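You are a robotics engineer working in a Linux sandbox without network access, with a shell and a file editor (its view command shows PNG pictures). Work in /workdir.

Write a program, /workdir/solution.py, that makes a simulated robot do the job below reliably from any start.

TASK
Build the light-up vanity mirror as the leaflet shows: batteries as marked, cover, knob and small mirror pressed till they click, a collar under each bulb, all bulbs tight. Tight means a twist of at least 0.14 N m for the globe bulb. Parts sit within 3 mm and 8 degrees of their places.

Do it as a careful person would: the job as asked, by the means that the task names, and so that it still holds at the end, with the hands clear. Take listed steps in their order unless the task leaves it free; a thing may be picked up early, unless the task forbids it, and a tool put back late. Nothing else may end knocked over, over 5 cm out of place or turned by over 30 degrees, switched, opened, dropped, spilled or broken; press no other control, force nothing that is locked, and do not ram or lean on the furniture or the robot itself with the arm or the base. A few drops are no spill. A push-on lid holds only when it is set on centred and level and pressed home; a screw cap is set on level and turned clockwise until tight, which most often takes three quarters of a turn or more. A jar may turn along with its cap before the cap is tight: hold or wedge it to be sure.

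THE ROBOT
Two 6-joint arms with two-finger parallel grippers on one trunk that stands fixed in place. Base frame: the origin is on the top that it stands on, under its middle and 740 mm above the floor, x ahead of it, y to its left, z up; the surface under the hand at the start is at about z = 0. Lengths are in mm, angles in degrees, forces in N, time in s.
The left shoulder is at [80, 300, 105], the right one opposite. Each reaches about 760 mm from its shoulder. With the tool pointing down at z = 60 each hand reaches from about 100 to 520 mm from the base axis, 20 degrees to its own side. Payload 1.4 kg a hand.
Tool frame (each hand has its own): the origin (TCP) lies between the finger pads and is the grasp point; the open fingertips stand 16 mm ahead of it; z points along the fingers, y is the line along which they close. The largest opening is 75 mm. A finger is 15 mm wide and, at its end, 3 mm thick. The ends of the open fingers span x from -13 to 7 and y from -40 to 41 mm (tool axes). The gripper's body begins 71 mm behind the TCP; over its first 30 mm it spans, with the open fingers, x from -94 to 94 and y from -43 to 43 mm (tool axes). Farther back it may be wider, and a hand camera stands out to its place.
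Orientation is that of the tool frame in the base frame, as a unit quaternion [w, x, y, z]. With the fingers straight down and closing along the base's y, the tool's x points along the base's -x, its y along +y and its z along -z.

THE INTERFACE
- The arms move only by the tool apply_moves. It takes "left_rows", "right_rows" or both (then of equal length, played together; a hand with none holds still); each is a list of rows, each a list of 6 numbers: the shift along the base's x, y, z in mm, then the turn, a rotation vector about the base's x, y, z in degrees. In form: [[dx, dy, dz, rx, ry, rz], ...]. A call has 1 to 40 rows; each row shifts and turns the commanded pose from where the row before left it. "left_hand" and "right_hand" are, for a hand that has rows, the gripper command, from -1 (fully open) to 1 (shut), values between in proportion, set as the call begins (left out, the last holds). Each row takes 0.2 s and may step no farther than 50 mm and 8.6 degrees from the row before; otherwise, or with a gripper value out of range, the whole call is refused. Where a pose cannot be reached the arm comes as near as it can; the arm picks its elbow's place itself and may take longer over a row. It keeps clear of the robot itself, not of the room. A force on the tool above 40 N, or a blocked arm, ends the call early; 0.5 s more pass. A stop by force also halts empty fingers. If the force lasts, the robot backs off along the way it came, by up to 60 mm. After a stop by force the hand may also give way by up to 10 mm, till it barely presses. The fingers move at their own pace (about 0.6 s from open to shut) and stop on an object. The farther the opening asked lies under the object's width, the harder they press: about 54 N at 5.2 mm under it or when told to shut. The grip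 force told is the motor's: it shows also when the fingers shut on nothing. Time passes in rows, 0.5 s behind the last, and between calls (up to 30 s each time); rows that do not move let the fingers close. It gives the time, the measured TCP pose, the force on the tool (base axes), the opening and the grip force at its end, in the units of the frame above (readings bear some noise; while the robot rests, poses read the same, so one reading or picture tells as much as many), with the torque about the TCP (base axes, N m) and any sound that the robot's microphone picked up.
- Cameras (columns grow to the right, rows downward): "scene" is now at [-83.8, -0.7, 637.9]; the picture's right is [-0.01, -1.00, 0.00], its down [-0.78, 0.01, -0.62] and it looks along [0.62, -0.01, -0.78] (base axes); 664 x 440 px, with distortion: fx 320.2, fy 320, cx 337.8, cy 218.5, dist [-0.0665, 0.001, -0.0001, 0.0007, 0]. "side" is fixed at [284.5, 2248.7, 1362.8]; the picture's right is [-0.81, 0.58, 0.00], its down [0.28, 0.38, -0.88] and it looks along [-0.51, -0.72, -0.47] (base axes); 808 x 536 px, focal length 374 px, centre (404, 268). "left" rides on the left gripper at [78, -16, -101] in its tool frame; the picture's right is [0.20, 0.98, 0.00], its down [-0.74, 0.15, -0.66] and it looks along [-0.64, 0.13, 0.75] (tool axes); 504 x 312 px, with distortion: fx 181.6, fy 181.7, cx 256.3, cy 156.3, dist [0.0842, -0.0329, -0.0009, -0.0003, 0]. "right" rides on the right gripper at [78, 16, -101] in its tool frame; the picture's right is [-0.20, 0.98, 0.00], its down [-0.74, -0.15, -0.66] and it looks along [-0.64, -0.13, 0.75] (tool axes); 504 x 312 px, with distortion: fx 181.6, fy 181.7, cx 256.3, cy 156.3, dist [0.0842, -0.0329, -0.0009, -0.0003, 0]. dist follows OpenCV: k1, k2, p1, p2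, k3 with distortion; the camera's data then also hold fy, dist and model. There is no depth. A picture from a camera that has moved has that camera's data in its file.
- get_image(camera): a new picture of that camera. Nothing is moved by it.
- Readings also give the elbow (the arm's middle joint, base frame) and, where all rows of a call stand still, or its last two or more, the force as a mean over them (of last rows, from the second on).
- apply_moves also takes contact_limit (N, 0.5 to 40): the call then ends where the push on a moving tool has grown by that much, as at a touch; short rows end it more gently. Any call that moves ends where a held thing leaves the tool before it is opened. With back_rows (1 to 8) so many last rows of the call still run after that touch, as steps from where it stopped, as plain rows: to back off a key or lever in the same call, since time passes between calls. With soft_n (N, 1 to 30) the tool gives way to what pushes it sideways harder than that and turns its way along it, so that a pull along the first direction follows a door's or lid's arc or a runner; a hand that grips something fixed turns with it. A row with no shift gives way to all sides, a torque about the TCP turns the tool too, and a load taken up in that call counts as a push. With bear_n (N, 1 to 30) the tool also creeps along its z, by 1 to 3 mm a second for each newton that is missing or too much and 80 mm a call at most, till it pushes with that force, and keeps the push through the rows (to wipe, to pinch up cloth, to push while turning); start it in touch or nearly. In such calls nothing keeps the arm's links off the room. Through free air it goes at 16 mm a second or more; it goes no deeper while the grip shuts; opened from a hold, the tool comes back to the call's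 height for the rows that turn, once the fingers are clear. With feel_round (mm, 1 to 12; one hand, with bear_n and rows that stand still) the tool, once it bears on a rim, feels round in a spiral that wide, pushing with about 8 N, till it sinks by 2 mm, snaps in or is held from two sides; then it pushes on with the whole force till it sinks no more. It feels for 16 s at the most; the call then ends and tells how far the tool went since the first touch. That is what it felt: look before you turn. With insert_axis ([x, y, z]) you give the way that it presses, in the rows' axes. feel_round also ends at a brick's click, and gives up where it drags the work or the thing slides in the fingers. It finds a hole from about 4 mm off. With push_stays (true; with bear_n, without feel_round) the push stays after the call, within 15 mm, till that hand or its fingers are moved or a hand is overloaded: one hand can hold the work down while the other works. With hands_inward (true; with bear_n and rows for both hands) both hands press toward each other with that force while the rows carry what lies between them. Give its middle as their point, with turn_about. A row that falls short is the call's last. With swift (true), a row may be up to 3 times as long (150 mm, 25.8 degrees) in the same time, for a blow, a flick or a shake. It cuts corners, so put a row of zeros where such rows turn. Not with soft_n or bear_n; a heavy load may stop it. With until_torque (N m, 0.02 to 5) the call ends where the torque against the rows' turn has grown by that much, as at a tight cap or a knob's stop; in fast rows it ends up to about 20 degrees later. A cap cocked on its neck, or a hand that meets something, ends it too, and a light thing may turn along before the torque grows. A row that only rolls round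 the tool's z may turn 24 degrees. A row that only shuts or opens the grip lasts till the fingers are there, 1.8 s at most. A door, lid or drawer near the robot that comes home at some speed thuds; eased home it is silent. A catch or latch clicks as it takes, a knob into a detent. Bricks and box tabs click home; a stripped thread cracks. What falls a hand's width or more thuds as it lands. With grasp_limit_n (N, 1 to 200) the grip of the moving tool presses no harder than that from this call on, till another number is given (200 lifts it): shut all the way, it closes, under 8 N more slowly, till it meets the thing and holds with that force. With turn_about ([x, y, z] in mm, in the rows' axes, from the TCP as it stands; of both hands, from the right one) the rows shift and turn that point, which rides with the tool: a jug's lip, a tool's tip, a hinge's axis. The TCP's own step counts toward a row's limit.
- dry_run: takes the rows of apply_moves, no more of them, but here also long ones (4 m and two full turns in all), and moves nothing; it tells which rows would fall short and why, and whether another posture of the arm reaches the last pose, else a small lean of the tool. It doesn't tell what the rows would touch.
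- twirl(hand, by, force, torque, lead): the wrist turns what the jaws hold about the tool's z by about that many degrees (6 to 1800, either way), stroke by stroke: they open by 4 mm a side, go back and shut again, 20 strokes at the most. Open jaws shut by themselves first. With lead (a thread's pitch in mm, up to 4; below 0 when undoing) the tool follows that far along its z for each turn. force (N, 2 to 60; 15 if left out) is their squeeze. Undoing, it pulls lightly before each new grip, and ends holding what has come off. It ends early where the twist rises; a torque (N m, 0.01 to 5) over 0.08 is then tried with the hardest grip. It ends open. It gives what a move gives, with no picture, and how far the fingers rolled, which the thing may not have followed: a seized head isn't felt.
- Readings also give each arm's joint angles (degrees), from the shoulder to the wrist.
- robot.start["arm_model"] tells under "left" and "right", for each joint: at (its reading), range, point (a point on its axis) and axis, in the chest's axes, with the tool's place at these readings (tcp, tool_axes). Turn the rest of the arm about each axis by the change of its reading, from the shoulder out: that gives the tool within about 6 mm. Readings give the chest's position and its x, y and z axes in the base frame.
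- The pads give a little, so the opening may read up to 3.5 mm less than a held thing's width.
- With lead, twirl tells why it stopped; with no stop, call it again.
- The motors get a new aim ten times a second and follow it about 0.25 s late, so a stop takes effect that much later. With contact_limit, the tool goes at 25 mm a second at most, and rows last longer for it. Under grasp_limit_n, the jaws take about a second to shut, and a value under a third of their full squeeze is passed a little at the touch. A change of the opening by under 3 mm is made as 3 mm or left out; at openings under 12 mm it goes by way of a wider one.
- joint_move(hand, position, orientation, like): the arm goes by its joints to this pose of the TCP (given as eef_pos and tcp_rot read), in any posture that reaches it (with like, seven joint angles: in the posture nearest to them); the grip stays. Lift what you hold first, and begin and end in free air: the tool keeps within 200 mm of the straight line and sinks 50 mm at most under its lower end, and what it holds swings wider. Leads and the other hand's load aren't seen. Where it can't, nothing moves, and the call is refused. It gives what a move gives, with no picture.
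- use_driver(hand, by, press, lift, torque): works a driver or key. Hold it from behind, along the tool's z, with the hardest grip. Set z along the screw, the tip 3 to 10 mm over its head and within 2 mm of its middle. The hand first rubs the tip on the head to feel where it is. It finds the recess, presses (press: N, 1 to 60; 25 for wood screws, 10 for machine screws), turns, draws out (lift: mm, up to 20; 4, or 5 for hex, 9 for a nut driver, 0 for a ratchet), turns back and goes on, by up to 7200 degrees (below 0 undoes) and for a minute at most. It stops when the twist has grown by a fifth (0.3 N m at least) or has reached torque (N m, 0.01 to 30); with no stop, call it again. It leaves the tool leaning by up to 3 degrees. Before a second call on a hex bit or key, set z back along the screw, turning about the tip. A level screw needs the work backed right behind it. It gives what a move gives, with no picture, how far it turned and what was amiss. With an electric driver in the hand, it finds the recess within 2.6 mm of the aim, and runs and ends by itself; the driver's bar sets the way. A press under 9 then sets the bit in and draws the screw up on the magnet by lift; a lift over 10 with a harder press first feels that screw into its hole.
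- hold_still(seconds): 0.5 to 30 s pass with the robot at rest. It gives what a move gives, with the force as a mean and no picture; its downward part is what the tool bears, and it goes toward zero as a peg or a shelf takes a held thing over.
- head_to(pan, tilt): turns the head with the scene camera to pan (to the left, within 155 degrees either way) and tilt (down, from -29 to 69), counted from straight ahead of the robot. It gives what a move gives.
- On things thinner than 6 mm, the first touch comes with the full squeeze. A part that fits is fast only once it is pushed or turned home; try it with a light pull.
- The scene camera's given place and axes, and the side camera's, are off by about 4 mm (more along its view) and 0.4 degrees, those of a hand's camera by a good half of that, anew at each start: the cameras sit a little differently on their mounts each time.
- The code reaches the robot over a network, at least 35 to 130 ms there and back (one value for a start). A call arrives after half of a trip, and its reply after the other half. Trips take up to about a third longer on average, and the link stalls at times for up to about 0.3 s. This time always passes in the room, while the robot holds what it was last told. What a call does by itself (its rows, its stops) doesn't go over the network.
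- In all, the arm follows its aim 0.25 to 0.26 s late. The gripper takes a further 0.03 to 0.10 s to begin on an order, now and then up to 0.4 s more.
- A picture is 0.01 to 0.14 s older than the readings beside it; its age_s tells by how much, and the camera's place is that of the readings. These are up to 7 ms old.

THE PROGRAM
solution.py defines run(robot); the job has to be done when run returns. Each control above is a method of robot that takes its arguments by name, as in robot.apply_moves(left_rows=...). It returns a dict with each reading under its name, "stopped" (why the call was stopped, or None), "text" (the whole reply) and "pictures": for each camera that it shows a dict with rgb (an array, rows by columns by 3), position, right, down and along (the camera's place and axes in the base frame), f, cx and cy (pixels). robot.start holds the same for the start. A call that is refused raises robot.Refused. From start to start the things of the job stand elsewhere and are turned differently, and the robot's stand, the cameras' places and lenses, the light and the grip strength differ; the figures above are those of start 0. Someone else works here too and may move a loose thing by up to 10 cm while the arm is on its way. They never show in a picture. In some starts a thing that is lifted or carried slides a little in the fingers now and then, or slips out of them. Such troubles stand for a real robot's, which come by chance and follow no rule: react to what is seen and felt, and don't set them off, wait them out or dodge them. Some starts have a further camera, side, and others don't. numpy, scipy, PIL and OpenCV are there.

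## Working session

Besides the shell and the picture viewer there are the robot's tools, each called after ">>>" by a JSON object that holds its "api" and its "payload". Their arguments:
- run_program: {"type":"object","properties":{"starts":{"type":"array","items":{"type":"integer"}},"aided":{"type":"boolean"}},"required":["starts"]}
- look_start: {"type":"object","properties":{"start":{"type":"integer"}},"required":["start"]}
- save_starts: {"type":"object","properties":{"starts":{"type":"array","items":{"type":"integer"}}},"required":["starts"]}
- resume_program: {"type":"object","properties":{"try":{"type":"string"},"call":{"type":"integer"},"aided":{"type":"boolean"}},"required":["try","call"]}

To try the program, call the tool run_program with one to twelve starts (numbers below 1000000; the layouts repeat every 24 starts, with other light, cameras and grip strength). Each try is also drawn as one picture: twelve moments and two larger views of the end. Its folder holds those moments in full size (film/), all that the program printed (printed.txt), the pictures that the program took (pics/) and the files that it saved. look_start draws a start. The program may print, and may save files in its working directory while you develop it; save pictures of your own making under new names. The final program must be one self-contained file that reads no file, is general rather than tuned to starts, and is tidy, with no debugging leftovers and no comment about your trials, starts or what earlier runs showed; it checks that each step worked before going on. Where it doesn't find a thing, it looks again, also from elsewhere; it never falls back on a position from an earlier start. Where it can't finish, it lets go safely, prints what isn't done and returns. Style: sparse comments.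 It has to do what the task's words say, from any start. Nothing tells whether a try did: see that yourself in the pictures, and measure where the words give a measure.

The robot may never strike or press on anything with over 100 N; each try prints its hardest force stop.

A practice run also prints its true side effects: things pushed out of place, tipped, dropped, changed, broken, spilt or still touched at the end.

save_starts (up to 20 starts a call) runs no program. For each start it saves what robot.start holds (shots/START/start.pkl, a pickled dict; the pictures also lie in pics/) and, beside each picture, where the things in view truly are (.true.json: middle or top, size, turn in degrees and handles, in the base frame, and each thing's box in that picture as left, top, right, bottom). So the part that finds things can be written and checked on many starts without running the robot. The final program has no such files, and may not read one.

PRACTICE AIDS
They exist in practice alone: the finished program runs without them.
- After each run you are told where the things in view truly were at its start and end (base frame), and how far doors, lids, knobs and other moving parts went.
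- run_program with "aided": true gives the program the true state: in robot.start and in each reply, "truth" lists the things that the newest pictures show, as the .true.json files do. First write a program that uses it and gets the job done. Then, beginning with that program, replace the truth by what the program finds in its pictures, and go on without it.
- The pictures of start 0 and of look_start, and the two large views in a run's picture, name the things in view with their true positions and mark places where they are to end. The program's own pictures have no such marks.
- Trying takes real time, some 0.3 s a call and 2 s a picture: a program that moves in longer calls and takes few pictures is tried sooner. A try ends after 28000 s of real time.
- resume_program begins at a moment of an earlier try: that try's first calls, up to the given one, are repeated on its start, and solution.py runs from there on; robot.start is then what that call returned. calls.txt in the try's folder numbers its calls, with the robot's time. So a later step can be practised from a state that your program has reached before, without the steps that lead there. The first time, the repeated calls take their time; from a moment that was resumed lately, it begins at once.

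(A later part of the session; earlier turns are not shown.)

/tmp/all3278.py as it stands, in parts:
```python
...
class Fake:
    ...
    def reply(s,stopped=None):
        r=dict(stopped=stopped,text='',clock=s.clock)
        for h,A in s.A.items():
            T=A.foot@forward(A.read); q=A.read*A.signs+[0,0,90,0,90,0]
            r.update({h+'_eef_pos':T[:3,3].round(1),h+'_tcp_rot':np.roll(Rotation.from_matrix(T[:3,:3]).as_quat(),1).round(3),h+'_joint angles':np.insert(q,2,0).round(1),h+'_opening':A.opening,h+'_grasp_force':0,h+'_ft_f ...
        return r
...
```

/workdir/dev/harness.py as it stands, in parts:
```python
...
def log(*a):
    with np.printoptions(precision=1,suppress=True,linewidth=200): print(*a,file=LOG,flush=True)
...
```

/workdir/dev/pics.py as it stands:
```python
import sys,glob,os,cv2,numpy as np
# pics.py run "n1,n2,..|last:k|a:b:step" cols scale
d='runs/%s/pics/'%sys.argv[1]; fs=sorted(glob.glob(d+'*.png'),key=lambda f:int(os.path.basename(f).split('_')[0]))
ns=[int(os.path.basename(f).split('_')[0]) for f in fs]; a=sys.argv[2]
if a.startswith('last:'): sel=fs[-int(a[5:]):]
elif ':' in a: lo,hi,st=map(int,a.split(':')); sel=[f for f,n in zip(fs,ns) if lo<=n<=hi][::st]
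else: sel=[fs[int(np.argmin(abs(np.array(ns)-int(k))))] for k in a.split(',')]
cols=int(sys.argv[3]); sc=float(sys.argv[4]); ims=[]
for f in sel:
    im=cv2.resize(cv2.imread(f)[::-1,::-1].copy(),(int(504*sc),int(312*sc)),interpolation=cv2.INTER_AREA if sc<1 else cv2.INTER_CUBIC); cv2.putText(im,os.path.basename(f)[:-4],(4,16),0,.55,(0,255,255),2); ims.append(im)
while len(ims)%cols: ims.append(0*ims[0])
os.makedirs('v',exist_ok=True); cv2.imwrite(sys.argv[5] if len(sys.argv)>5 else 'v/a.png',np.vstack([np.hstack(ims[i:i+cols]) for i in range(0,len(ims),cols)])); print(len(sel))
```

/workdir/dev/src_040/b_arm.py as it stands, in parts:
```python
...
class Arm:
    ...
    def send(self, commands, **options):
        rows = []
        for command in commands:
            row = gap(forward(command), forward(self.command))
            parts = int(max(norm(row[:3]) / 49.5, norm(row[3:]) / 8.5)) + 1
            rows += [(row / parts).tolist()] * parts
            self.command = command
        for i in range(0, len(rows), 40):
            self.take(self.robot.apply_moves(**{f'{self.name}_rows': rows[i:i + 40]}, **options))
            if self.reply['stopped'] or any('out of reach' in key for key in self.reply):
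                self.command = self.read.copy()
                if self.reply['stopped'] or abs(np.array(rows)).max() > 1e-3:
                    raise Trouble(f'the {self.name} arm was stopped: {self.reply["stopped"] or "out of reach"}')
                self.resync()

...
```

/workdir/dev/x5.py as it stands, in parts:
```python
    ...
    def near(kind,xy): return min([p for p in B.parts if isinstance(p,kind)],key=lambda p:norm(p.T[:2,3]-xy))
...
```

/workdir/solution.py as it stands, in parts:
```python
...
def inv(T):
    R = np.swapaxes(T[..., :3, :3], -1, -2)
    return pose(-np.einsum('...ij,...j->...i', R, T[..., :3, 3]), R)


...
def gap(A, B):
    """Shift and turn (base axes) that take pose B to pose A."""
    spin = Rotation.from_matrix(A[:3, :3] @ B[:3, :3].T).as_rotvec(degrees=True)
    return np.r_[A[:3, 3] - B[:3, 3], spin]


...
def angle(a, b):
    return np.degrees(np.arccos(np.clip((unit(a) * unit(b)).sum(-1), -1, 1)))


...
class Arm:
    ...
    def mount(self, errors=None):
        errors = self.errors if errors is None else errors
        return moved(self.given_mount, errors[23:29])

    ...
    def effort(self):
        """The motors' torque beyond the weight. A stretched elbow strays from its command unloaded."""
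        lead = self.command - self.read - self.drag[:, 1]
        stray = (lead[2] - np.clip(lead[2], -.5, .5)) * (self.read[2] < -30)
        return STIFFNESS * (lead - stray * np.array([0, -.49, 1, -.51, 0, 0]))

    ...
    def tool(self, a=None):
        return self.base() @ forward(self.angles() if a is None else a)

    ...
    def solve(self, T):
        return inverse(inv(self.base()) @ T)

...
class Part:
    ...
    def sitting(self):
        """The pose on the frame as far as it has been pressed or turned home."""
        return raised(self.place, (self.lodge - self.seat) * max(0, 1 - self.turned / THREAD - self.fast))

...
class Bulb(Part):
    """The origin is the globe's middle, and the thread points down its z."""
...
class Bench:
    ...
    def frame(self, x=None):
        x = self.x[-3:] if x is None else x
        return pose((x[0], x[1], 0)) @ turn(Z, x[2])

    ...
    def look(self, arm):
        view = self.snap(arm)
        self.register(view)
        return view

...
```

```bash
cd /workdir && ls runs/042_start95/pics | grep png | sort -n | sed 's/.png//; s/_left/L/; s/_right/R/; s/_scene/S/' | tr '\n' ' '; echo; ls runs/042_start95/film; ls dev; cat dev/mk.sh; cat dev/only.py
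```

```text
000L 000R 000S 008L 012L 016R 021R 025L 029L 034L 036L 040L 043L 045L 048L 050L 055R 058R 062R 065R 067R 069R 072R 074R 078L 080L 083L 085L 088L 090L 092L 095L 097L 102L 104L 110L 113L 115L 123L 136L 138L 143L 146L 148L 153L 165L 167L 173L 175L 177L 187L 195L 201L 215L 217L 222L 224L 226L 239L 240L 245L 261L 264L 269L 271L 273L 279L 291L 293L 299L 301L 303L 308L 321L 323L 328L 330L 332L 338L 343L 347L 349L 354L 357L 359L 363L 368L 372L 374L 380L 383L 385L 391L 396L 401L 403L 408L 410L 412L 416L 421L 426L 431L 435L 437L 442L 444L 446L 451L 456L 462L 465L 480L 482L 484L 486L 488L 490L 492L 507L 509L 511L 513L 515L 517L 532L 534L 536L 538L 540L 542L 547L 549L 554L 556L 558L 560L 562L 564L 566L 568L 571L 573L 575L 578R 583L 585L 593L 595L 597L 602L 607L 612L 614L 619L 621L 630L 632L 637L 639L 641L 647L 652L 656L 659L 664L 669L 675L 680L 685L 690L 695L 742L 743L 747L 758L 759L 763L 783L 784L 787L 791L 811L 812L 816L 837L 838L 843L 854L 855L 859L 870L 871L 873L 877L 889L 890L 894L 913L 914L 918L 934L 935L 937L 941L 956L 957L 961L 973L 974L 978L 993L 994L 998L 1022L 1023L 1027L 1038L 1039L 1041L 1045L 1058L 1059L 1061L 1066L 1097L 1098L 1102L 1130L 1131L 1133L 1137L 1177L 1179L 1184L 1186L 1188L 1193L 1198L 1202L 1205L 1210L 1215L 1220L 1225L 1231L 1236L 1253L 1255L 1260L 1262L 1271L 1273L 1279L 1281L 1283L 1287L 1292L 1296L 1299L 1304L 1309L 1314L 1319L 1324L 1330L 1347L 1352L 1356L 1361L 1365L 1372L 1376L 1378L 1383L 1385L 1394L 1396L 1401L 1403L 1405L 1410L 1415L 1419L 1422L 1428L 1433L 1438L 1443L 1448L 1453L 1472L 1476L 1490L 1492L 1494L 1496L 1498L 1512L 1514L 1516L 1518L 1520L 1522L 1536L 1538L 1540L 1542L 1545L 1559L 1561L 1563L 1565L 1567L 1569L 1571L 1573L 1575L 1577L 1579L 1581L 1583L 1585L 1590L 1592L 1596L 1598L 1613L 1615L 1617L 1619L 1625L 1627L 1631L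 1633L 1635L 1637L 1639L 1641L 1643L 1645L 1647L 1649L 1651L 1653L 1656R 1658R 1660R 1662R 1664R 1668L 1682L 1684L 1686L 1688L 1690L 1694L 1696L 1701L 1703L 1712L 1714L 1719L 1721L 1723L 1728L 1733L 1737L 1740L 1745L 1750L 1756L 1761L 1766L 1771L 1790L 1792L 1794L 1796L 1798L 1800L 1802L 1804L 1806L 1808L 1813L 1815L 1818L 1820L 1822L 1824L 1826L 1828L 1830L 1833L 1835L 1837L 1840R 1842R 1844R 1846R 1849R 1854L 1856L 1858L 1860L 1862L 1864L 1866L 1868L 1870L 1872L 1874L 1879L 1881L 1883L 1885L 1887L 1889L 1891L 1893L 1895L 1897L 1899L 1901L 1904R 1906R 1908R 1910R 1916L 1920L 1922L 1928L 1930L 1932L 1934L 1936L 1938L 1940L 1942L 1944L 1946L 1948L 1951R 1956L 1958L 1967L 1969L 1971L 1973L 1975L 1977L 1979L 1981L 1984L 1986L 1988L 1990L 1992L 1994L 1997L 2000R 2002R 2004R 2006R 2011L 2015L 2017L 2031L 2033L 2035L 2037L 2039L 2053L 2055L 2057L 2059L 2061L 2063L 2065L 2067L 2069L 2071L 2073L 2075L 2077L 2079L 2083L 2097L 2099L 2101L 2103L 2105L 2119L 2121L 2123L 2125L 2129L 2131L 2136L 2139L 2148L 2150L 2155L 2157L 2159L 2164L 2169L 2173L 2176L 2181L 2186L 2191L 2196L 2202L 2207L 
00_0s.png
01_90s.png
02_205s.png
03_501s.png
04_866s.png
05_1193s.png
06_1639s.png
07_2246s.png
08_2933s.png
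09_3612s.png
10_4220s.png
11_4754s.png
b10.py
b11.py
b5.py
b6.py
b7.py
b8.py
b9.py
ba.py
base0.py
brief.sh
c1.py
c2.py
c3.py
c4.py
c5.py
c6.py
c7.py
c8.py
c9.py
e1.py
e2.py
e3.py
e4.py
e5.py
ed.py
err.py
err2.py
err3.py
err4.py
f1.py
f2.py
fake.py
geo0.py
h1.py
harness.py
kin0.py
l1.py
lib.py
lib0.py
mk.sh
mont.py
n1.py
n2.py
n3.py
only.py
ov.py
p1.py
p2.py
p3.py
p4.py
p5.py
pics.py
probe1.py
r1.py
r10.py
r11.py
r2.py
r3.py
r4.py
r5.py
r6.py
r7.py
r8.py
r9.py
seg.sh
show.py
src_034
src_035
src_037
src_040
src_old
t1.py
t10.py
t13.py
t2.py
t3.py
t4.py
t5.py
t6.py
t7.py
t8.py
t9.py
vis0.py
w1.py
w2.py
x1.py
x2.py
x3.py
x4.py
x5.py
x6.py
x7.py
x8.py
y1.py
y2.py
#!/bin/bash
# mk.sh [extra python line]
cd /workdir; cat src/[a-z]_*.py dev/harness.py > solution.py; [ -n "$1" ] && echo "$1" >> solution.py; python -c "import ast;ast.parse(open('solution.py').read())"
MAXT=8
_A2=Assembly
class Assembly(_A2):
    def prepare(s):
        global ONLY
        super().prepare()
        tr=s.robot.start['truth']
        for kind,xy,i in ((Knob,(299,-282),4),(Bulb,(450,-377),13),(Bulb,(321,-128),13),(Bulb,(342,-175),13)):
            c=[t for t in tr if TN.get(t['name'])==kind.__name__ and norm(np.subtract(t['centre'][:2],xy))<9]
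            if c:
                ONLY=lambda k,i=i:k==i
                t=np.array(c[0]['centre'])-s.origin(); L=inv(s.frame())
                for p in s.loose():
                    if isinstance(p,kind) and norm(centre(p,L@p.T)-t)>25: p.failures=30
                log('ONLY',i,t); return
        ONLY=lambda k:False
    def screw(s,part): return True
    def pinch(s,arm,part,grasp):
        try: super().pinch(arm,part,grasp)
        except Trouble: s.look(arm); raise
```

```bash
cd /workdir && python dev/pics.py 042_start95 637,641,647,652,656,659,669,680,695,742,743,747,758,763,783,787,791,811,816,843 5 0.7 v/a.png; sed -n 640,760p runs/042_start95/calls.txt | awk '{printf "%s %s %s | ", $1,$2,$4} END{print ""}' | sed 's/apply_moves/m/g'; cat dev/harness.py
```

```text
20
640 1187.2 get_image | 641 1192.7 m | 642 1194.5 m | 643 1199.8 m | 644 1200.8 m | 645 1204.6 m | 646 1206.6 m | 647 1209.0 m | 648 1210.0 m | 649 1212.3 m | 650 1214.1 m | 651 1216.5 m | 652 1217.5 m | 653 1219.9 m | 654 1221.7 m | 655 1224.0 m | 656 1225.0 m | 657 1227.4 m | 658 1229.1 m | 659 1231.5 m | 660 1232.5 m | 661 1234.8 m | 662 1236.8 m | 663 1239.2 m | 664 1240.2 m | 665 1242.6 m | 666 1244.0 m | 667 1246.4 m | 668 1247.4 m | 669 1249.7 m | 670 1251.3 m | 671 1253.7 m | 672 1254.7 m | 673 1257.1 m | 674 1258.4 m | 675 1260.8 m | 676 1261.8 m | 677 1264.2 m | 678 1265.6 m | 679 1269.0 m | 680 1269.9 m | 681 1272.1 m | 682 1272.9 joint_move | 683 1273.7 joint_move | 684 1278.3 m | 685 1278.4 get_image | 686 1278.5 get_image | 687 1279.6 joint_move | 688 1281.1 m | 689 1287.9 m | 690 1288.0 get_image | 691 1290.6 m | 692 1296.0 m | 693 1300.0 m | 694 1302.0 m | 695 1305.4 m | 696 1306.4 m | 697 1308.6 m | 698 1309.3 joint_move | 699 1310.1 joint_move | 700 1314.2 m | 701 1314.2 get_image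 | 702 1314.3 get_image | 703 1315.4 joint_move | 704 1316.4 m | 705 1319.0 m | 706 1319.1 get_image | 707 1321.9 m | 708 1327.3 m | 709 1331.2 m | 710 1333.3 m | 711 1335.8 m | 712 1336.9 m | 713 1339.3 m | 714 1340.7 m | 715 1343.1 m | 716 1344.0 m | 717 1346.4 m | 718 1348.2 m | 719 1352.0 m | 720 1353.0 m | 721 1355.2 m | 722 1356.0 joint_move | 723 1356.7 joint_move | 724 1361.8 m | 725 1361.8 get_image | 726 1361.9 get_image | 727 1370.7 m | 728 1371.7 m | 729 1371.8 get_image | 730 1372.9 joint_move | 731 1374.4 m | 732 1377.6 m | 733 1377.7 get_image | 734 1380.2 m | 735 1385.6 m | 736 1389.6 m | 737 1391.5 m | 738 1394.1 m | 739 1395.1 m | 740 1397.5 m | 741 1399.0 m | 742 1401.5 m | 743 1402.5 m | 744 1404.8 m | 745 1406.4 m | 746 1409.0 m | 747 1410.0 m | 748 1412.2 m | 749 1413.0 joint_move | 750 1413.7 joint_move | 751 1418.4 m | 752 1418.5 get_image | 753 1418.6 get_image | 754 1419.7 joint_move | 755 1420.8 m | 756 1423.8 m | 757 1423.8 get_image | 758 1426.5 m | 759 1431.8 m | 760 1435.8 m | 


# ======== development harness
import pickle, traceback, time, os
LOG=open('log.txt','w')
def log(*a):
    with np.printoptions(precision=1,suppress=True,linewidth=200): print(*a,file=LOG,flush=True)
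TN={'globe bulb':'Bulb','dimmer knob':'Knob','battery':'Battery','magnifying mirror':'Mirror','battery cover':'Cover','bulb collar':'Collar'}
FRT=np.array([(345,70),(295,220),(345,-230),(295,120),(345,20),(345,170),(345,120),(295,320),(295,520)])
def six(T): return np.r_[T[:3,3],heading(T[:3,0]),angle(T[:3,2],Z)]
def centre(p,T): return apply(T,[(0,0,-13 if isinstance(p,Bulb) else 0)])[0]
class Spy:
    def __init__(s,robot): s.r=robot; s.n=0; s.last=None; s.start=robot.start; s.Refused=robot.Refused; s.clock=0; s.truth=None
    def __getattr__(s,k):
        f=getattr(s.r,k)
        def g(*a,**kw):
            t0=time.time()
            try: r=s.last=f(*a,**kw)
            except s.Refused as e: log('   REFUSED',k,str(e)[:200]); raise
            SPENT[k]=SPENT.get(k,0)+np.array([1,time.time()-t0]); s.n+=1; s.clock=r.get('clock',s.clock)
            if k=='get_image': s.truth=r.get('truth')
            odd={x:r[x] for x in r if x not in s.start and x not in ('truth','taken','stops so far') and 'joints allow' not in x and 'mean force' not in x}
            if k!='dry_run' and (r.get('stopped') or odd): log('   call',s.n,k,odd or r.get('stopped'))
            return r
        return g
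def pack(v): return dict(n=v.n,h=v.arm.name,state=v.state,opening=v.opening,T=v.T,local=v.local,quality=v.quality,depth=cv2.imencode('.png',v.depth.astype(np.uint16))[1],truth=v.truth,held=v.held,mount=v.mount,frame=v.frame,fits=v.fits)
HOVER=[]; _glide=Arm.glide
def glide(s,route,step=32,*a,**k):
    b=(s.name,JOB.robot.n,step,s.command.copy(),s.read.copy(),s.angles(),np.array(route[-1]),s.drag.copy()); r=_glide(s,route,step,*a,**k)
    if step<=3: HOVER.append(b+(s.command.copy(),s.read.copy(),s.angles()))
    return r
Arm.glide=glide
_resync=Arm.resync
def resync(s):
    b=s.read.copy(); c=JOB.robot.clock; _resync(s)
    if abs(s.read-b).max()>.35: log('  resync',s.name,s.read-b,'lead',s.command-s.read,'%.1fs'%(JOB.robot.clock-c))
Arm.resync=resync
import resource
OUT=[]; SPENT={}; VIEWS=[]; _fit=fit_part; _print=print
def fit_part(part,T,views,*a):
    r=_fit(part,T,views,*a)
    if views and hasattr(views[-1],'fits') and True: views[-1].fits[1:]=[]; views[-1].fits.append((type(part).__name__,inv(views[-1].T)@r[0],r[1]))
    return r
def print(*a,**k):
    if 'file' not in k: log('PRINT',*a)
    if isinstance(sys.exc_info()[1],(ValueError,IndexError)): log('BUG',traceback.format_exc())
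    _print(*a,**k)
_Assembly=Assembly
class Assembly(_Assembly):
    def origin(s): return np.r_[FRT[norm(FRT-s.board[:2,3],axis=1).argmin()],0]
    def true(s,part,local):
        c=[(np.array(t['centre'])-s.origin(),t) for t in s.robot.truth or [] if TN.get(t['name'])==type(part).__name__]
        if not c: return ''
        c,t=min(c,key=lambda c:norm(c[0]-centre(part,local))); return 'true %s y%.0f t%.0f'%(c.astype(int).tolist(),t['yaw'],t['tilt'])
    def snap(s,arm):
        v=super().snap(arm); v.n=s.robot.n; v.truth=s.robot.truth; v.held=arm.held and arm.held.name; v.mount=arm.mount(); v.frame=s.frame(); v.fits=[]
        VIEWS.append(v)
        while len(VIEWS)>2+len(OUT): OUT.append(pack(VIEWS[len(OUT)])); VIEWS[len(OUT)-1]=None
        return v
    def scan(s,cells,views=()):
        old=s.loose(); super().scan(cells,views); F=inv(s.frame())
        log('SCAN',len(cells),'call',s.robot.n,' '.join('%s%.0f(%d,%d,%d)'%(p.name[:3],100*p.score,*(F@p.T)[:3,3].round()) for p in s.loose() if p not in old))
    def choose(s,seat):
        s.plans=getattr(s,'plans',0)+1
        t=time.process_time(); plan,final=super().choose(seat); p=plan.part
        log('PLAN' if final else 'RELAY',p.name,plan.arm.name,'cost %.0f spread %.0f tilts %.0f %.0f'%(plan.cost,plan.grasp.spread,angle((p.T@plan.grasp.T)[:3,2],-Z),angle((plan.goal@plan.grasp.T)[:3,2],-Z)),six(inv(s.frame())@p.T),'->',(inv(s.frame())@plan.goal)[:3,3],'%.0fs'%(time.process_time()-t),'call',s.robot.n)
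        return plan,final
    def spot(s,part,view):
        try: super().spot(part,view)
        finally: view.fits.insert(0,(type(part).__name__,inv(view.T)@part.T,part.score)); L=inv(s.frame())@part.T; log('  spot',view.n,'%.2f'%part.score,centre(part,L),'t%.0f'%angle(L[:3,2],Z),s.true(part,L))
    def grip(s,arm,opening,force=200):
        super().grip(arm,opening,force)
        if force==8: log('  shut',arm.opening,'z %.1f'%arm.tool()[2,3],s.miss)
    def weigh(s,arm,view,*a):
        super().weigh(arm,view,*a); p=arm.held; near=copy.copy(view); near.T=arm.mount(); view.fits.insert(0,(type(p).__name__,inv(arm.mount())@p.T,_fit(p,p.T,[near],p.T,[.05]*6,(2,))[1]))
        if view.n!=getattr(s,'sighting',None): log('  weigh',view.n,gap(p.T,inv(p.grasp.T)),'%.2f'%view.fits[0][2],arm.opening)
    def sight(s,arm,*a):
        s.sighting=s.robot.n+1; v=super().sight(arm,*a); p=arm.held
        if p: L=s.seen(arm); log('  sight',v.n,centre(p,L),'lean %.1f'%s.lean(p,L),s.true(p,L),'| %d/%d %.2f'%(*v.quality[:2],v.fits[0][2]))
        return v
    def go(s,arm,T,step=14,**k):
        r=super().go(arm,T,step,**k)
        if arm.held and step<4: log('    go',six(s.seen(arm)),arm.reply[arm.name+'_ft_force'])
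        if step==7:
            s.miss=gap(arm.tool(),T)[:3]
            if s.miss[2]>3: log('  SHORT',s.robot.n,s.miss,'tool',six(arm.tool()),'tips z %.1f'%apply(arm.tool(),[(2,0,16)])[0,2],'F',arm.reply[arm.name+'_ft_force'],'lead',arm.command-arm.read,'a',arm.read)
        return r
    def peck(s,arm,aim):
        n=s.robot.n; super().peck(arm,aim); log('    peck',s.robot.n-n,aim[:3,3],'->',six(s.seen(arm)),arm.reply[arm.name+'_ft_force'])
    def press(s,arm):
        n=s.robot.n; super().press(arm); log('  press','clicked' if arm.clicked else 'NO CLICK',s.robot.n-n-1,six(s.seen(arm)) if arm.held else 'tips')
    def stroke(s,arm,T):
        t=super().stroke(arm,T); s.tw=getattr(s,'tw',[])+[t]; return t
    def screw(s,part):
        s.tw=[]; r=super().screw(part); log('  screw',r,part.turned,'idle %.2f'%s.tw[0],' '.join('%.0f'%(100*t) for t in s.tw[2::2]),s.true(part,part.place)); return r
    def confirm(s,arm,part):
        r=super().confirm(arm,part); v=VIEWS[-1]; L=inv(s.frame())@v.T@v.fits[-1][1]; log('  confirm',v.n,r,'%.2f'%v.fits[-1][2],gap(L,part.sitting())[:3],'%.1f'%s.lean(part,L),s.true(part,part.place)); return r
    def drag_plan(s,part):
        r=super().drag_plan(part); log('DRAG',part.name,r[0].name,six(inv(s.frame())@part.T),r[2],'call',s.robot.n); return r
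    def hover(s,*a):
        n=s.robot.n; super().hover(*a)
        if s.robot.n-n>3: log('  HOVER again',n,s.robot.n)
    def reframe(s):
        n=s.robot.n; b=s.x[-3:].copy()
        try: super().reframe()
        finally:
            if s.robot.n-n>3 or norm((s.x[-3:]-b)[:2])>2: log('  REFRAME',n,s.robot.n,s.x[-3:]-b,VIEWS[-1].sure,np.array(VIEWS[-1].quality))
    def recover(s):
        global TROUBLES; TROUBLES+=1
        if TROUBLES>MAXT: raise RuntimeError('too many troubles')
        super().recover()
    def unfold(s):
        if not RESUME: super().unfold()
    def prepare(s):
        if not RESUME: return super().prepare()
        st=pickle.load(open(RESUME,'rb')); now=s.robot.r.start; s.__dict__.update(st)
        for a in s.arms: a.robot=s.robot; a.errors=s.x[s.slots[a.name][0]:s.slots[a.name][-1]+1]
        s.snags=getattr(s,'snags',[]); s.missed=getattr(s,'missed',[])
        for p in s.parts:
            if not hasattr(p,'fast'): p.fast=p.place is not None; p.turned=0
        s.robot.n=int(RESUME.split('/')[-1].split('.')[0])
    def fill(s,seat):
        if seat.done() or (ONLY and not ONLY(s.seats.index(seat))): return
        for a in s.arms: a.robot=None; a.reply={k:v for k,v in a.reply.items() if k!='pictures'}
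        pickle.dump({k:v for k,v in s.__dict__.items() if k not in ('robot','mishaps')},open('%d.state'%s.robot.n,'wb'))
        for a in s.arms: a.robot=s.robot
        log('== seat',s.seats.index(seat),seat.kind.name,'call',s.robot.n,'clock',s.robot.clock,'frame',s.x[-3:],*[(a.drag*100).T.astype(int).tolist() for a in s.arms if s.seats.index(seat)%6==0])
        super().fill(seat)
        if s.seats.index(seat)%6==0: log('MB',resource.getrusage(0).ru_maxrss//1024)
    def __init__(s,robot):
        global JOB; JOB=s
        global RESUME
        if robot.start['clock']>5:
            import glob
            def dist(f):
                r=max((a.reply for a in pickle.load(open(f,'rb'))['arms']),key=lambda r:r['clock'])
                return abs(r['clock']-robot.start['clock'])+sum(norm(np.subtract(r[k],robot.start[k])) for k in ('left_eef_pos','right_eef_pos'))
            RESUME=min(glob.glob('/workdir/runs/*/*.state'),key=dist)
            log('RESUME',RESUME)
        if RESUME: robot.start=pickle.load(open(os.path.dirname(RESUME)+'/start.pkl','rb'))
        pickle.dump(robot.start,open('start.pkl','wb')); super().__init__(robot)
for _c in (Battery,Cover,Knob,Mirror,Collar,Bulb,Arm,Seat,Grasp): _c.__module__='kit'
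import types, sys
sys.modules['kit']=_m=types.ModuleType('kit'); _m.__dict__.update({c.__name__:c for c in (Battery,Cover,Knob,Mirror,Collar,Bulb,Arm,Seat,Grasp)})
TROUBLES=0; MAXT=5; RESUME=None; ONLY=None; _run=run
def run(robot):
    t=time.time()
    try: _run(Spy(robot))
    except Exception: log(traceback.format_exc()); _print(traceback.format_exc()[-400:])
    B=JOB; log('END call',B.robot.n,'clock',B.robot.clock,'real %.0f'%(time.time()-t),'cpu %.0f'%time.process_time(),'MB',resource.getrusage(0).ru_maxrss//1024)
    out=OUT+[pack(v) for v in VIEWS[len(OUT):]]; pickle.dump(HOVER,open('hover.pkl','wb'))
    pickle.dump(dict(views=out,x=B.x,P=B.P,board=B.board,white=[a.white for a in B.arms],lens=[a.lens for a in B.arms],mount=[a.given_mount for a in B.arms]),open('log.pkl','wb'))
```

View /workdir/v/a.png

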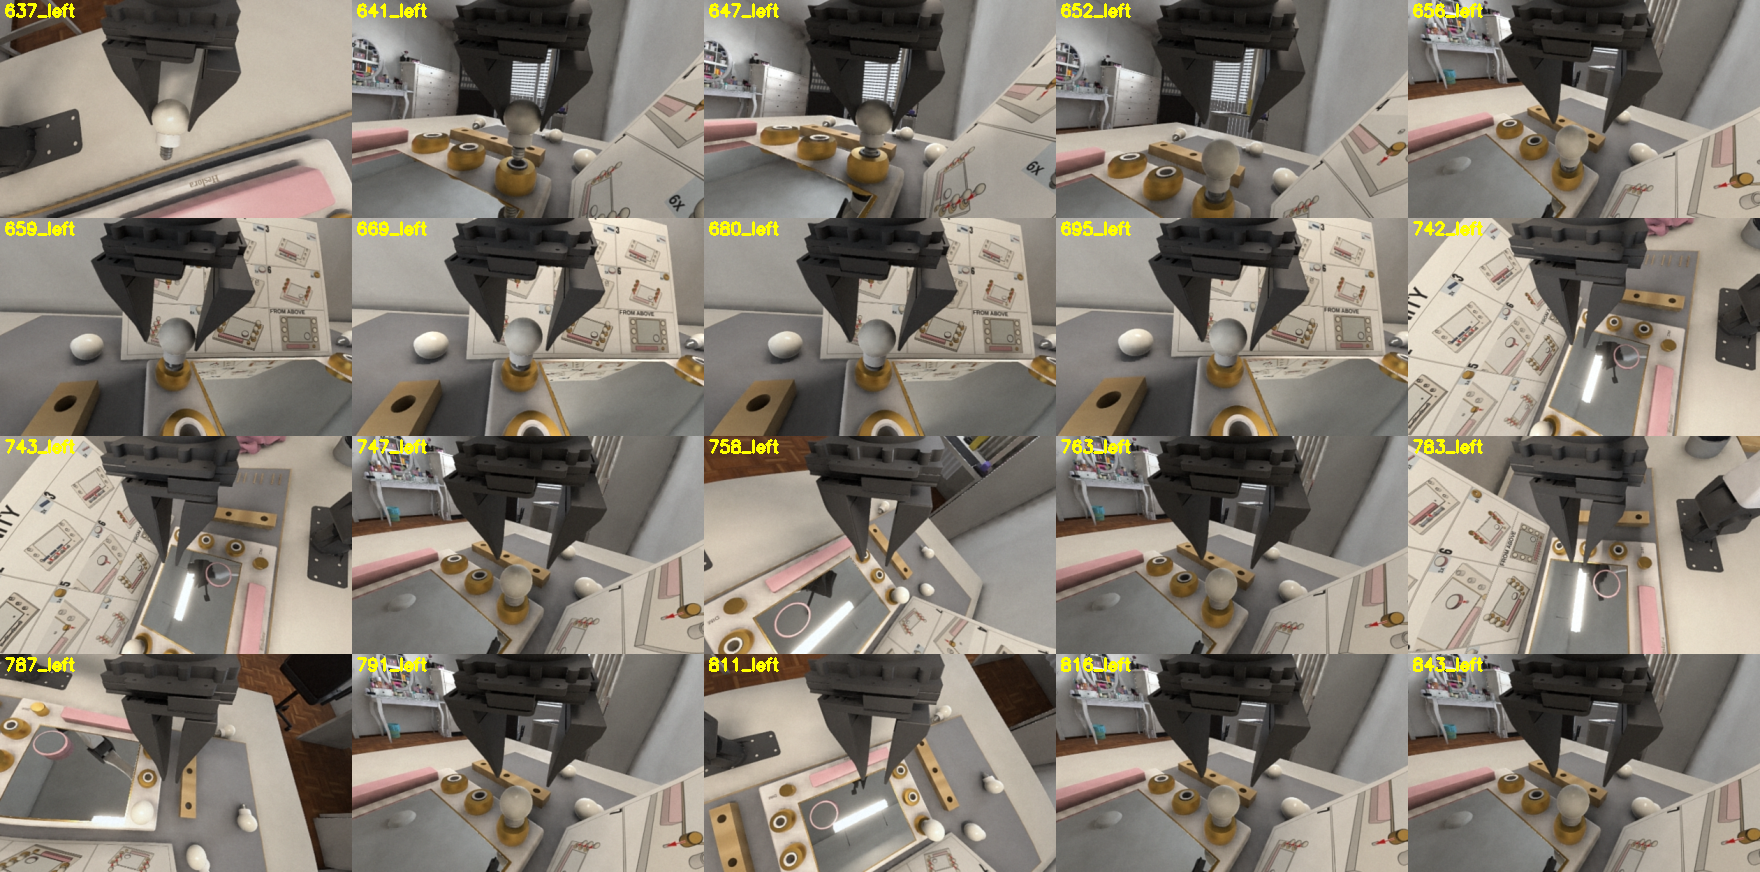

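```bash
cd /workdir && grep -h "  screw" runs/03*/log.txt | cut -c1-150 | tail -70; grep -n "^THREAD\|^TIGHT\|THREAD,\|TIGHT," src/*.py | head; ls runs | tail -30 | tr '\n' ' '
```

```text
  screw True 1395 idle 0.01 7 4 7 5 5 4 34 9 14 13 7 8 19 13 22 21 true [97, 138, 66] y44 t0
  screw True 1150 idle 0.02 6 8 10 7 7 8 6 37 26 39 true [97, -137, 66] y-74 t0
  screw True 1745 idle -0.02 17 42 19 true [26, 139, 65] y106 t0
  screw True 1150 idle -0.02 5 6 6 6 5 6 28 39 32 true [26, -137, 66] y31 t0
  screw True 1395 idle 0.03 5 5 3 3 7 5 23 43 18 16 18 15 12 14 69 72 true [-46, 138, 66] y-89 t0
  screw True 1150 idle 0.03 8 6 4 8 6 9 25 31 36 true [-46, -137, 66] y35 t0
  screw True 1150 idle 0.04 7 4 6 5 5 9 1 8 27 24 23 true [97, 138, 65] y28 t0
  screw True 1150 idle 0.03 10 15 8 7 7 7 24 37 27 true [98, -138, 66] y30 t0
  screw True 1225 idle 0.05 32 32 true [25, 137, 65] y-87 t0
  screw True 1430 idle 0.03 10 6 9 7 7 6 23 32 20 12 19 20 19 25 21 24 26 true [26, -139, 66] y-21 t0
  screw True 1255 idle 0.02 33 32 true [-47, 136, 65] y-63 t0
  screw True 1150 idle 0.07 8 8 8 11 3 9 24 33 30 true [-46, -140, 66] y96 t0
  screw True 1150 idle 0.06 8 6 10 4 6 8 27 37 39 true [98, 138, 66] y62 t0
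  screw True 1150 idle 0.03 5 7 5 1 8 7 26 31 47 true [97, -138, 66] y60 t0
  screw True 1150 idle 0.04 2 3 8 11 7 8 24 33 29 true [26, 138, 66] y-62 t0
  screw True 1150 idle 0.04 10 5 7 13 5 7 31 35 38 true [25, -138, 66] y3 t0
  screw True 1150 idle 0.03 7 9 7 7 5 7 28 24 23 true [-45, 138, 66] y-76 t0
  screw True 1150 idle 0.03 6 10 7 9 8 11 32 37 40 true [-46, -138, 66] y-175 t0
  screw True 1150 idle 0.01 6 6 2 12 7 9 40 32 24 true [97, 138, 66] y28 t0
  screw True 1150 idle -0.01 7 12 5 6 0 3 29 31 37 true [97, -138, 66] y123 t0
  screw True 1150 idle 0.06 14 11 7 2 8 -9 24 25 26 true [26, 138, 66] y-50 t0
  screw True 1395 idle 0.05 9 7 7 0 8 7 26 37 17 50 22 24 23 22 40 31 true [26, -139, 66] y16 t0
  screw True 1255 idle 0.04 21 23 38 true [-45, 138, 65] y114 t0
  screw True 1255 idle 0.00 5 2 11 9 5 9 29 17 21 15 25 26 true [-46, -138, 66] y20 t0
  screw True 1150 idle 0.02 3 2 7 4 5 3 24 50 47 true [97, 138, 66] y-14 t0
  screw True 1150 idle 0.01 8 6 5 3 5 8 7 30 42 43 true [97, -138, 66] y77 t0
  screw True 1150 idle 0.00 8 4 5 7 8 4 20 32 24 true [26, 138, 66] y-142 t0
  screw True 1150 idle 0.05 2 10 7 3 9 5 21 44 46 true [26, -138, 66] y64 t0
  screw True 1150 idle 0.02 4 1 8 8 5 6 27 49 44 true [97, 138, 66] y-34 t0
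  screw True 1150 idle 0.04 8 4 10 9 8 8 26 30 25 true [97, -138, 66] y22 t0
  screw True 1150 idle 0.00 6 4 7 10 9 10 23 19 31 true [25, 139, 66] y-102 t0
  screw True 1220 idle -0.01 46 45 true [26, -138, 65] y-117 t0
  screw True 1150 idle 0.05 3 6 11 7 8 5 27 27 32 true [-46, 138, 66] y-17 t0
  screw True 1150 idle 0.04 8 9 5 7 9 7 44 39 47 true [-46, -138, 66] y113 t0
  screw True 1150 idle 0.02 10 8 3 8 6 6 30 35 44 true [97, 138, 66] y-29 t0
  screw True 1150 idle 0.04 7 7 10 10 8 5 30 42 34 true [97, -139, 66] y46 t0
  screw True 1150 idle 0.02 9 11 7 10 7 10 31 43 38 true [26, 138, 66] y-138 t0
  screw True 1150 idle 0.05 10 8 4 11 7 4 29 39 44 true [25, -139, 66] y30 t0
  screw True 1150 idle 0.02 7 9 7 9 7 7 23 47 46 true [-45, 138, 66] y-38 t0
  screw True 1150 idle 0.05 8 7 6 6 10 7 29 41 41 true [-46, -138, 66] y-55 t0
  screw True 1150 idle 0.04 11 9 10 7 5 7 25 23 34 true [97, 138, 66] y-45 t0
  screw True 1190 idle 0.03 4 7 6 4 7 3 5 28 18 23 23 true [97, -138, 66] y30 t0
  screw True 1220 idle 0.02 6 6 11 11 7 5 28 34 20 22 26 true [26, 138, 66] y-67 t0
  screw True 1150 idle 0.03 7 8 8 4 8 4 30 30 34 true [26, -138, 66] y28 t0
  screw True 1150 idle 0.04 6 8 9 7 9 5 27 35 38 true [-46, 138, 66] y-59 t0
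  screw True 1150 idle 0.05 7 9 9 6 7 7 37 31 33 true [-45, -138, 66] y-162 t0
  screw True 1150 idle 0.05 10 8 3 7 3 9 25 44 46 true [97, 138, 66] y44 t0
  screw True 1150 idle 0.04 11 4 6 3 8 8 6 41 38 32 true [97, -138, 66] y18 t0
  screw True 1150 idle 0.01 6 9 6 7 1 8 22 40 39 true [26, 138, 66] y-79 t0
  screw True 1150 idle 0.05 8 5 9 4 3 3 27 32 39 true [26, -138, 66] y44 t0
  screw True 1150 idle 0.00 6 10 10 7 8 5 25 46 40 true [-45, 138, 66] y-59 t0
  screw True 1150 idle 0.05 10 7 5 6 13 9 20 40 39 true [-45, -138, 66] y11 t0
  screw True 1185 idle 0.06 8 4 7 6 1 4 26 18 31 30 true [97, 138, 66] y57 t0
  screw True 1150 idle 0.00 4 8 4 4 2 5 24 45 34 true [97, -138, 66] y-9 t0
  screw True 1150 idle 0.07 6 6 6 11 6 4 31 35 33 true [26, 138, 66] y-97 t0
  screw True 1150 idle 0.04 8 11 8 7 2 9 19 32 34 true [26, -138, 66] y-1 t0
  screw True 1325 idle 0.08 9 7 3 7 11 5 26 21 29 24 27 23 29 30 true [-45, 138, 66] y-72 t0
  screw True 1150 idle 0.04 7 4 7 6 -1 8 26 33 34 true [-45, -138, 66] y-79 t0
  screw True 1150 idle 0.05 11 9 5 5 7 4 32 37 30 true [97, 138, 66] y46 t0
  screw True 1150 idle 0.02 5 4 6 6 9 7 3 12 23 44 39 true [97, -138, 66] y-2 t0
  screw True 1220 idle 0.06 6 11 9 5 10 9 30 41 19 25 31 true [26, 138, 66] y-78 t0
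  screw True 1150 idle 0.01 5 5 6 7 4 2 22 41 42 true [26, -138, 66] y25 t0
  screw True 1150 idle 0.04 5 6 8 8 1 9 29 40 45 true [-44, 139, 66] y-63 t0
  screw True 1150 idle -0.02 8 6 11 5 7 6 36 47 41 true [-46, -137, 66] y25 t0
  screw True 1150 idle 0.02 12 7 1 10 12 8 25 48 41 true [96, 140, 66] y-87 t0
  screw True 1150 idle 0.06 3 3 5 4 6 9 9 25 41 40 true [94, -136, 66] y65 t0
  screw True 1150 idle 0.02 8 8 10 8 5 4 30 33 46 true [25, 140, 66] y-99 t0
  screw True 1150 idle 0.01 7 4 4 8 5 7 43 28 31 true [23, -136, 66] y-2 t0
  screw True 1500 idle 0.05 7 6 4 8 2 4 26 26 15 20 21 16 19 22 27 20 17 34 35 true [-46, 141, 66] y-40 t0
  screw True 1150 idle 0.05 7 7 9 6 11 5 30 47 44 true [-48, -134, 66] y77 t0
src/c_room.py:122:THREAD, TIGHT = 1080, .14
035_start50 035_start53 035_start54 036_start58 036_start60 036_start62 036_start63 037_start72 037_start88 037_start91 037_start94 038_start72 038_start88 038_start94 039_start53 039_start72 039_start88 039_start94 040_start73 040_start75 040_start76 040_start80 041_start81 041_start85 041_start89 041_start93 042_start74 042_start77 042_start90 042_start95 
```

```bash
cd /workdir && python dev/pics.py 042_start95 1137,1205,1236,1299,1330,1422,1453,1476,1492,1545,1590,1596,1625,1694,1740,1771,1813,1916,1956,2011,2083,2129,2136,2173,2207 5 0.7 v/a.png
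```

```text
25
```

View /workdir/v/a.png

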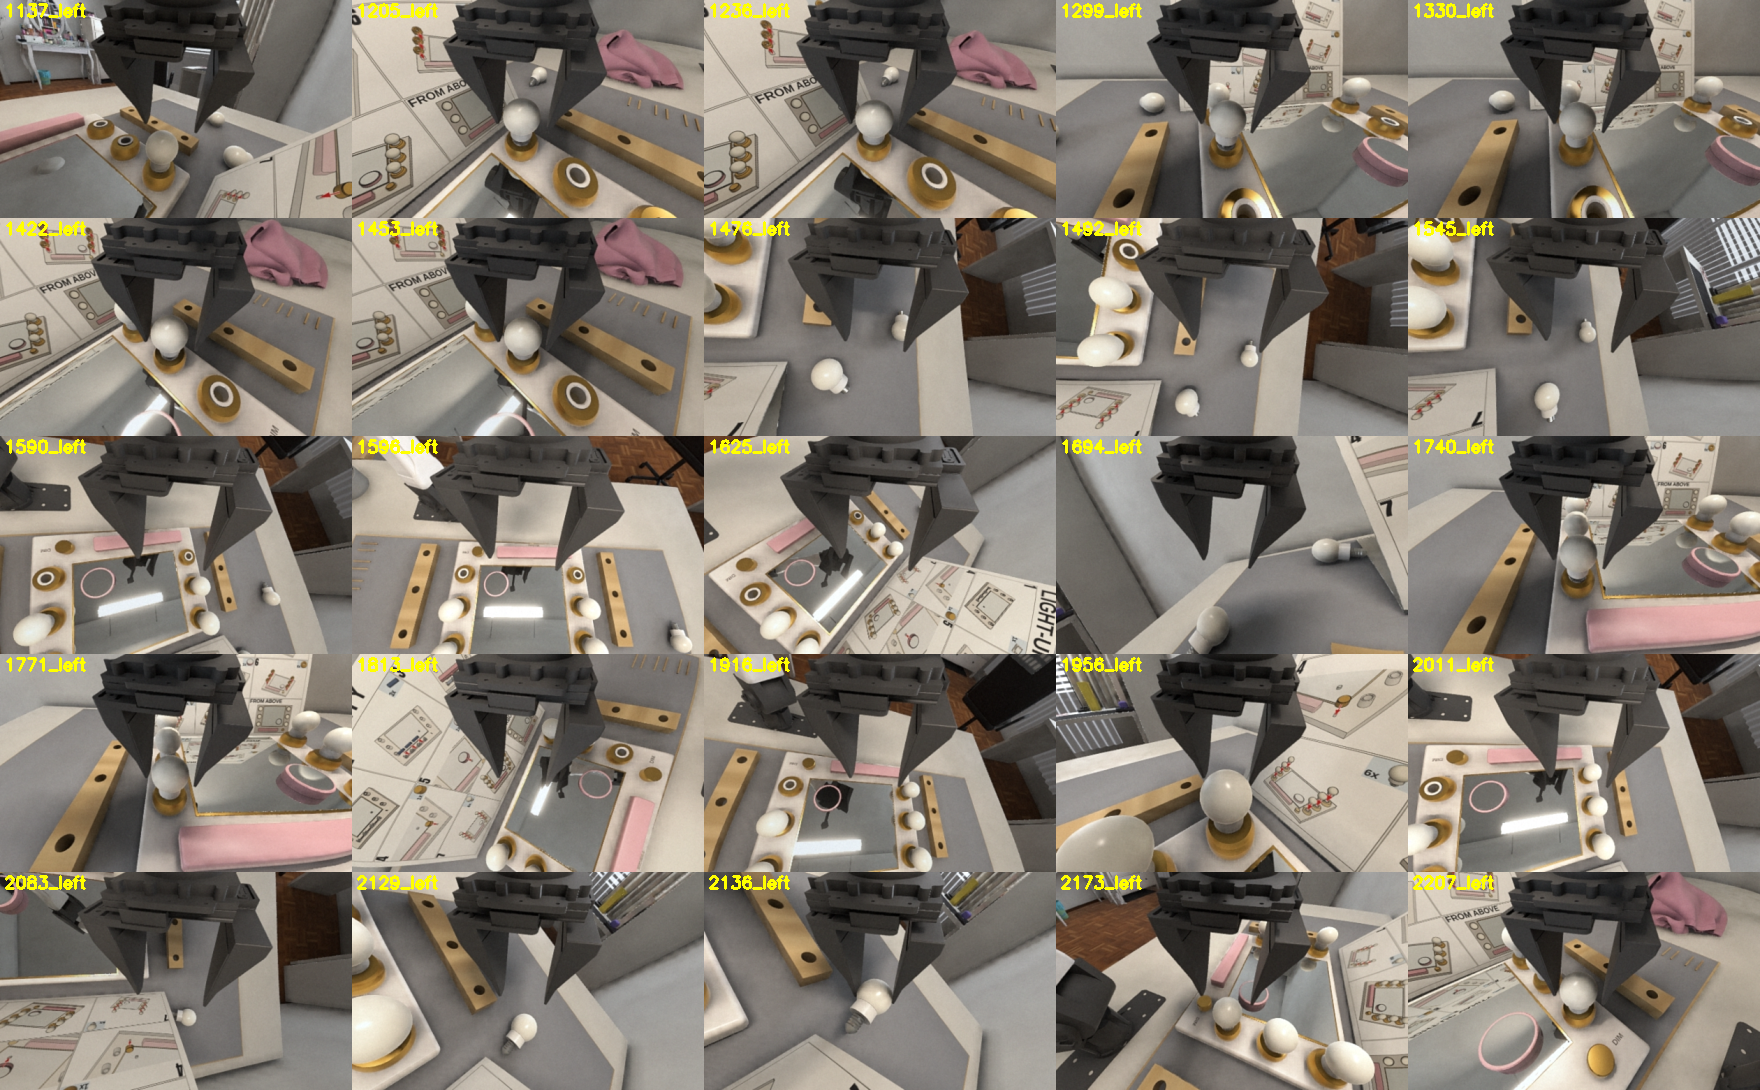

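```bash
cd /workdir && python dev/pics.py 042_start95 1347,1352,1356,1361,1365,1372,1376,1378,1472,1476,1490,1492,1494,1496,1512,1514,1516,1518,1520,1536,1538,1540,1542,1545,1559 5 0.7 v/a.png; python dev/pics.py 042_start95 1561,1563,1565,1567,1569,1571,1573,1575,1577,1579,1581,1583,1585,1592,1598,1613,1615,1617,1619,1668,1682,1684,1686,1694,1696 5 0.7 v/b.png
```

```text
25
25
```

View /workdir/v/a.png

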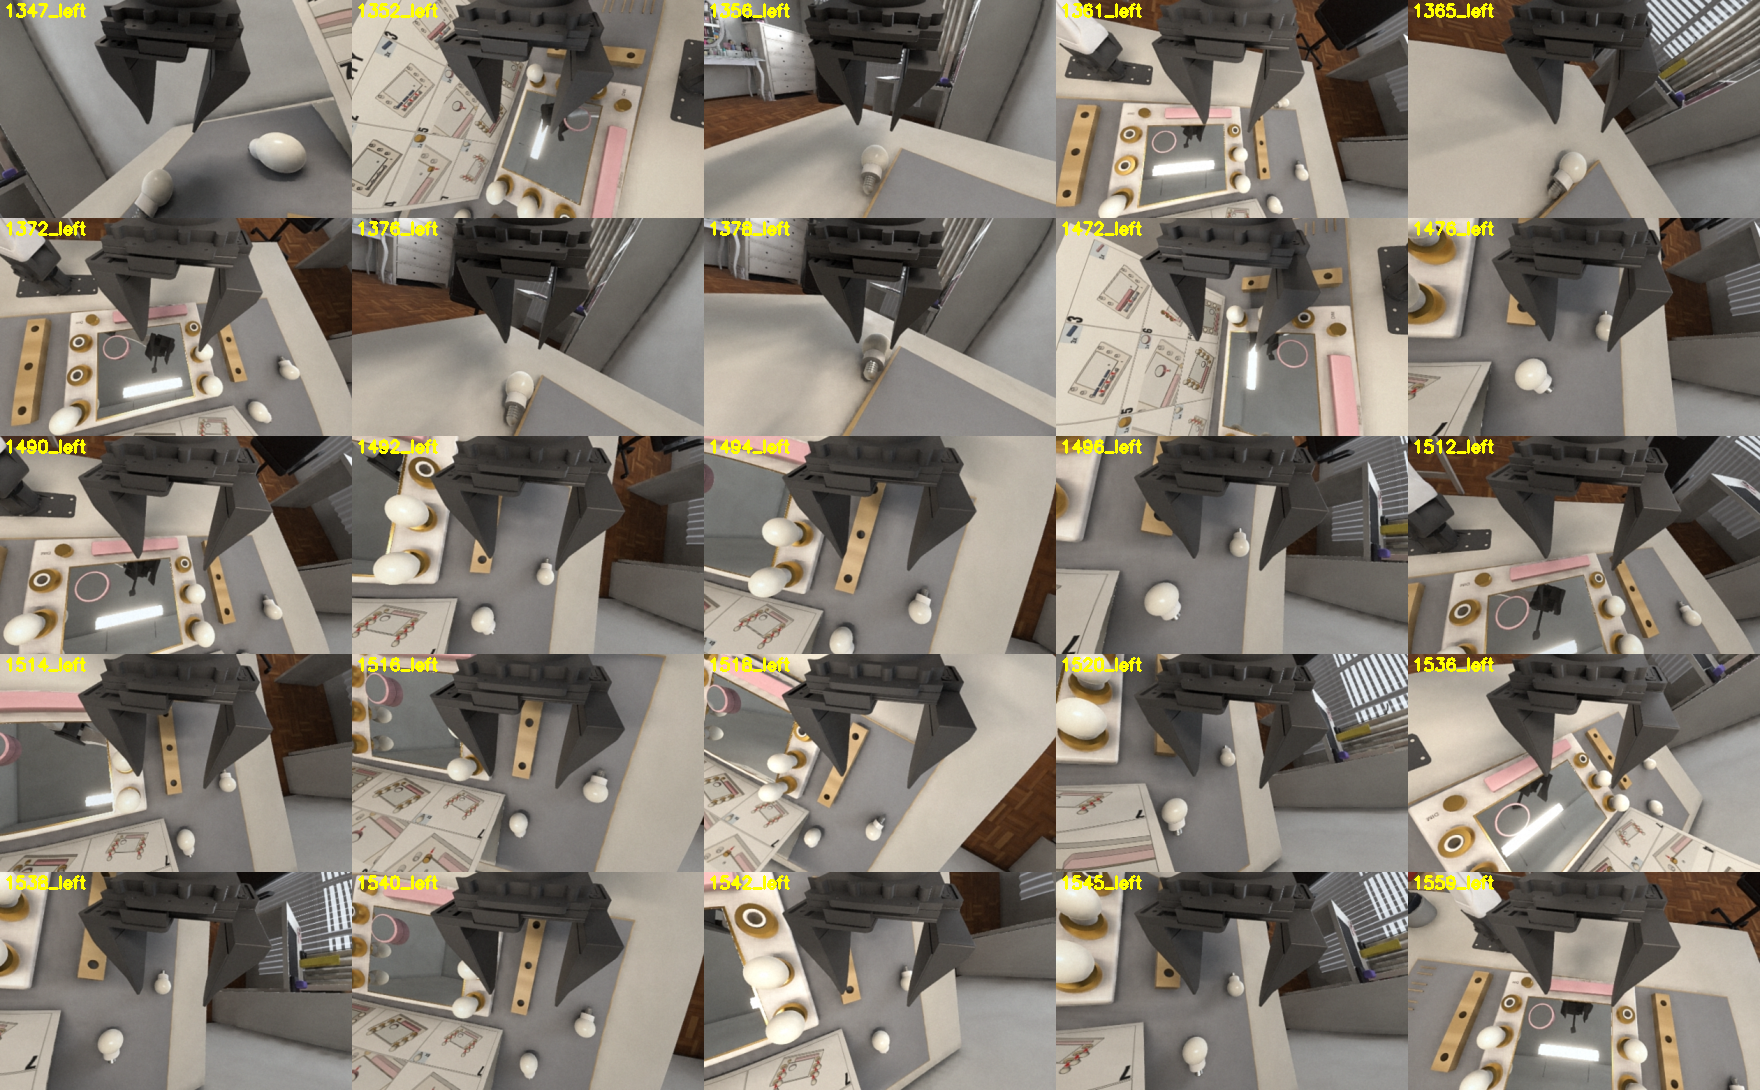

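```bash
cd /workdir && nproc && free -g | head -2 && cp solution.py dev/solution_040.py && cat > dev/only2.py <<'EOF'
MAXT=6
ONLY=lambda k:k in (6,12)
_A2=Assembly
class Assembly(_A2):
    def sweep_plan(s,arm,part):
        r=super().sweep_plan(arm,part)
        if r[1] is not None:
            a=arm.solve(s.frame()@part.place@r[1]); log('  sweep',arm.name,'%.1f'%r[0],len(r[1]),'tilt %.0f'%angle(r[1][0,:3,2],-Z),a[0],a[len(a)//2],a[-1])
        s.cur=part; return r
    def stroke(s,arm,T):
        shut=arm.opening<45
        try: return super().stroke(arm,T)
        finally:
            if shut:
                g=lambda k:np.array(arm.reply[arm.name+'_'+k]); t=arm.fix@arm.tool()
                log('    stroke',s.robot.n,len(T),'tq',100*g('wrist_torque'),'tool',100*t[:3,:3].T@g('wrist_torque'),'F',g('ft_force'),'open',arm.opening,g('grasp_force'),'globe',(inv(t)@s.frame()@s.cur.sitting())[:3,3],'eff',100*arm.effort(),'fix',gap(t,arm.tool())[:3])
                v=s.look(arm); p=s.cur; near=copy.copy(v); near.T=arm.mount(); g0=inv(t)@s.frame()@p.sitting()
                f=_fit(Bulb(g0),g0,[near],g0,(4,4,4,1,1,1),(6,4,3,2,2)); log('      seen globe',f[0][:3,3],'%.2f'%f[1],v.n)
EOF
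dev/mk.sh "$(cat dev/only2.py)"; grep -n "^SOCKETS\|SOCKETS =" src/*.py; grep -n "^FINGER" -A8 src/*.py
```

```text
2
               total        used        free      shared  buff/cache   available
Mem:               3           0           3           0           0           3
src/c_room.py:118:SOCKETS = [(x, y) for x in (97, 26, -45) for y in (138, -138)]
src/c_room.py:72:FINGER = finger_balls()
src/c_room.py-73-PALM = np.vstack([beads((-78, y, -80), (-8, y, -80), 17, 3) for y in (-26, 0, 26)]
src/c_room.py-74-                 + [beads((-44, 0, -115), (-44, 0, -165), 32, 2)])
src/c_room.py-75-
src/c_room.py-76-
src/c_room.py-77-def hand_balls(arm, opening):
src/c_room.py-78-    side = FINGER + [0, opening / 2, 0, 0]
src/c_room.py-79-    lens = arm.given_mount[:3, 3] - 20 * arm.given_mount[:3, 2]
src/c_room.py-80-    return np.vstack([side, side * [1, -1, 1, 1], PALM, np.r_[lens, 19]])
```

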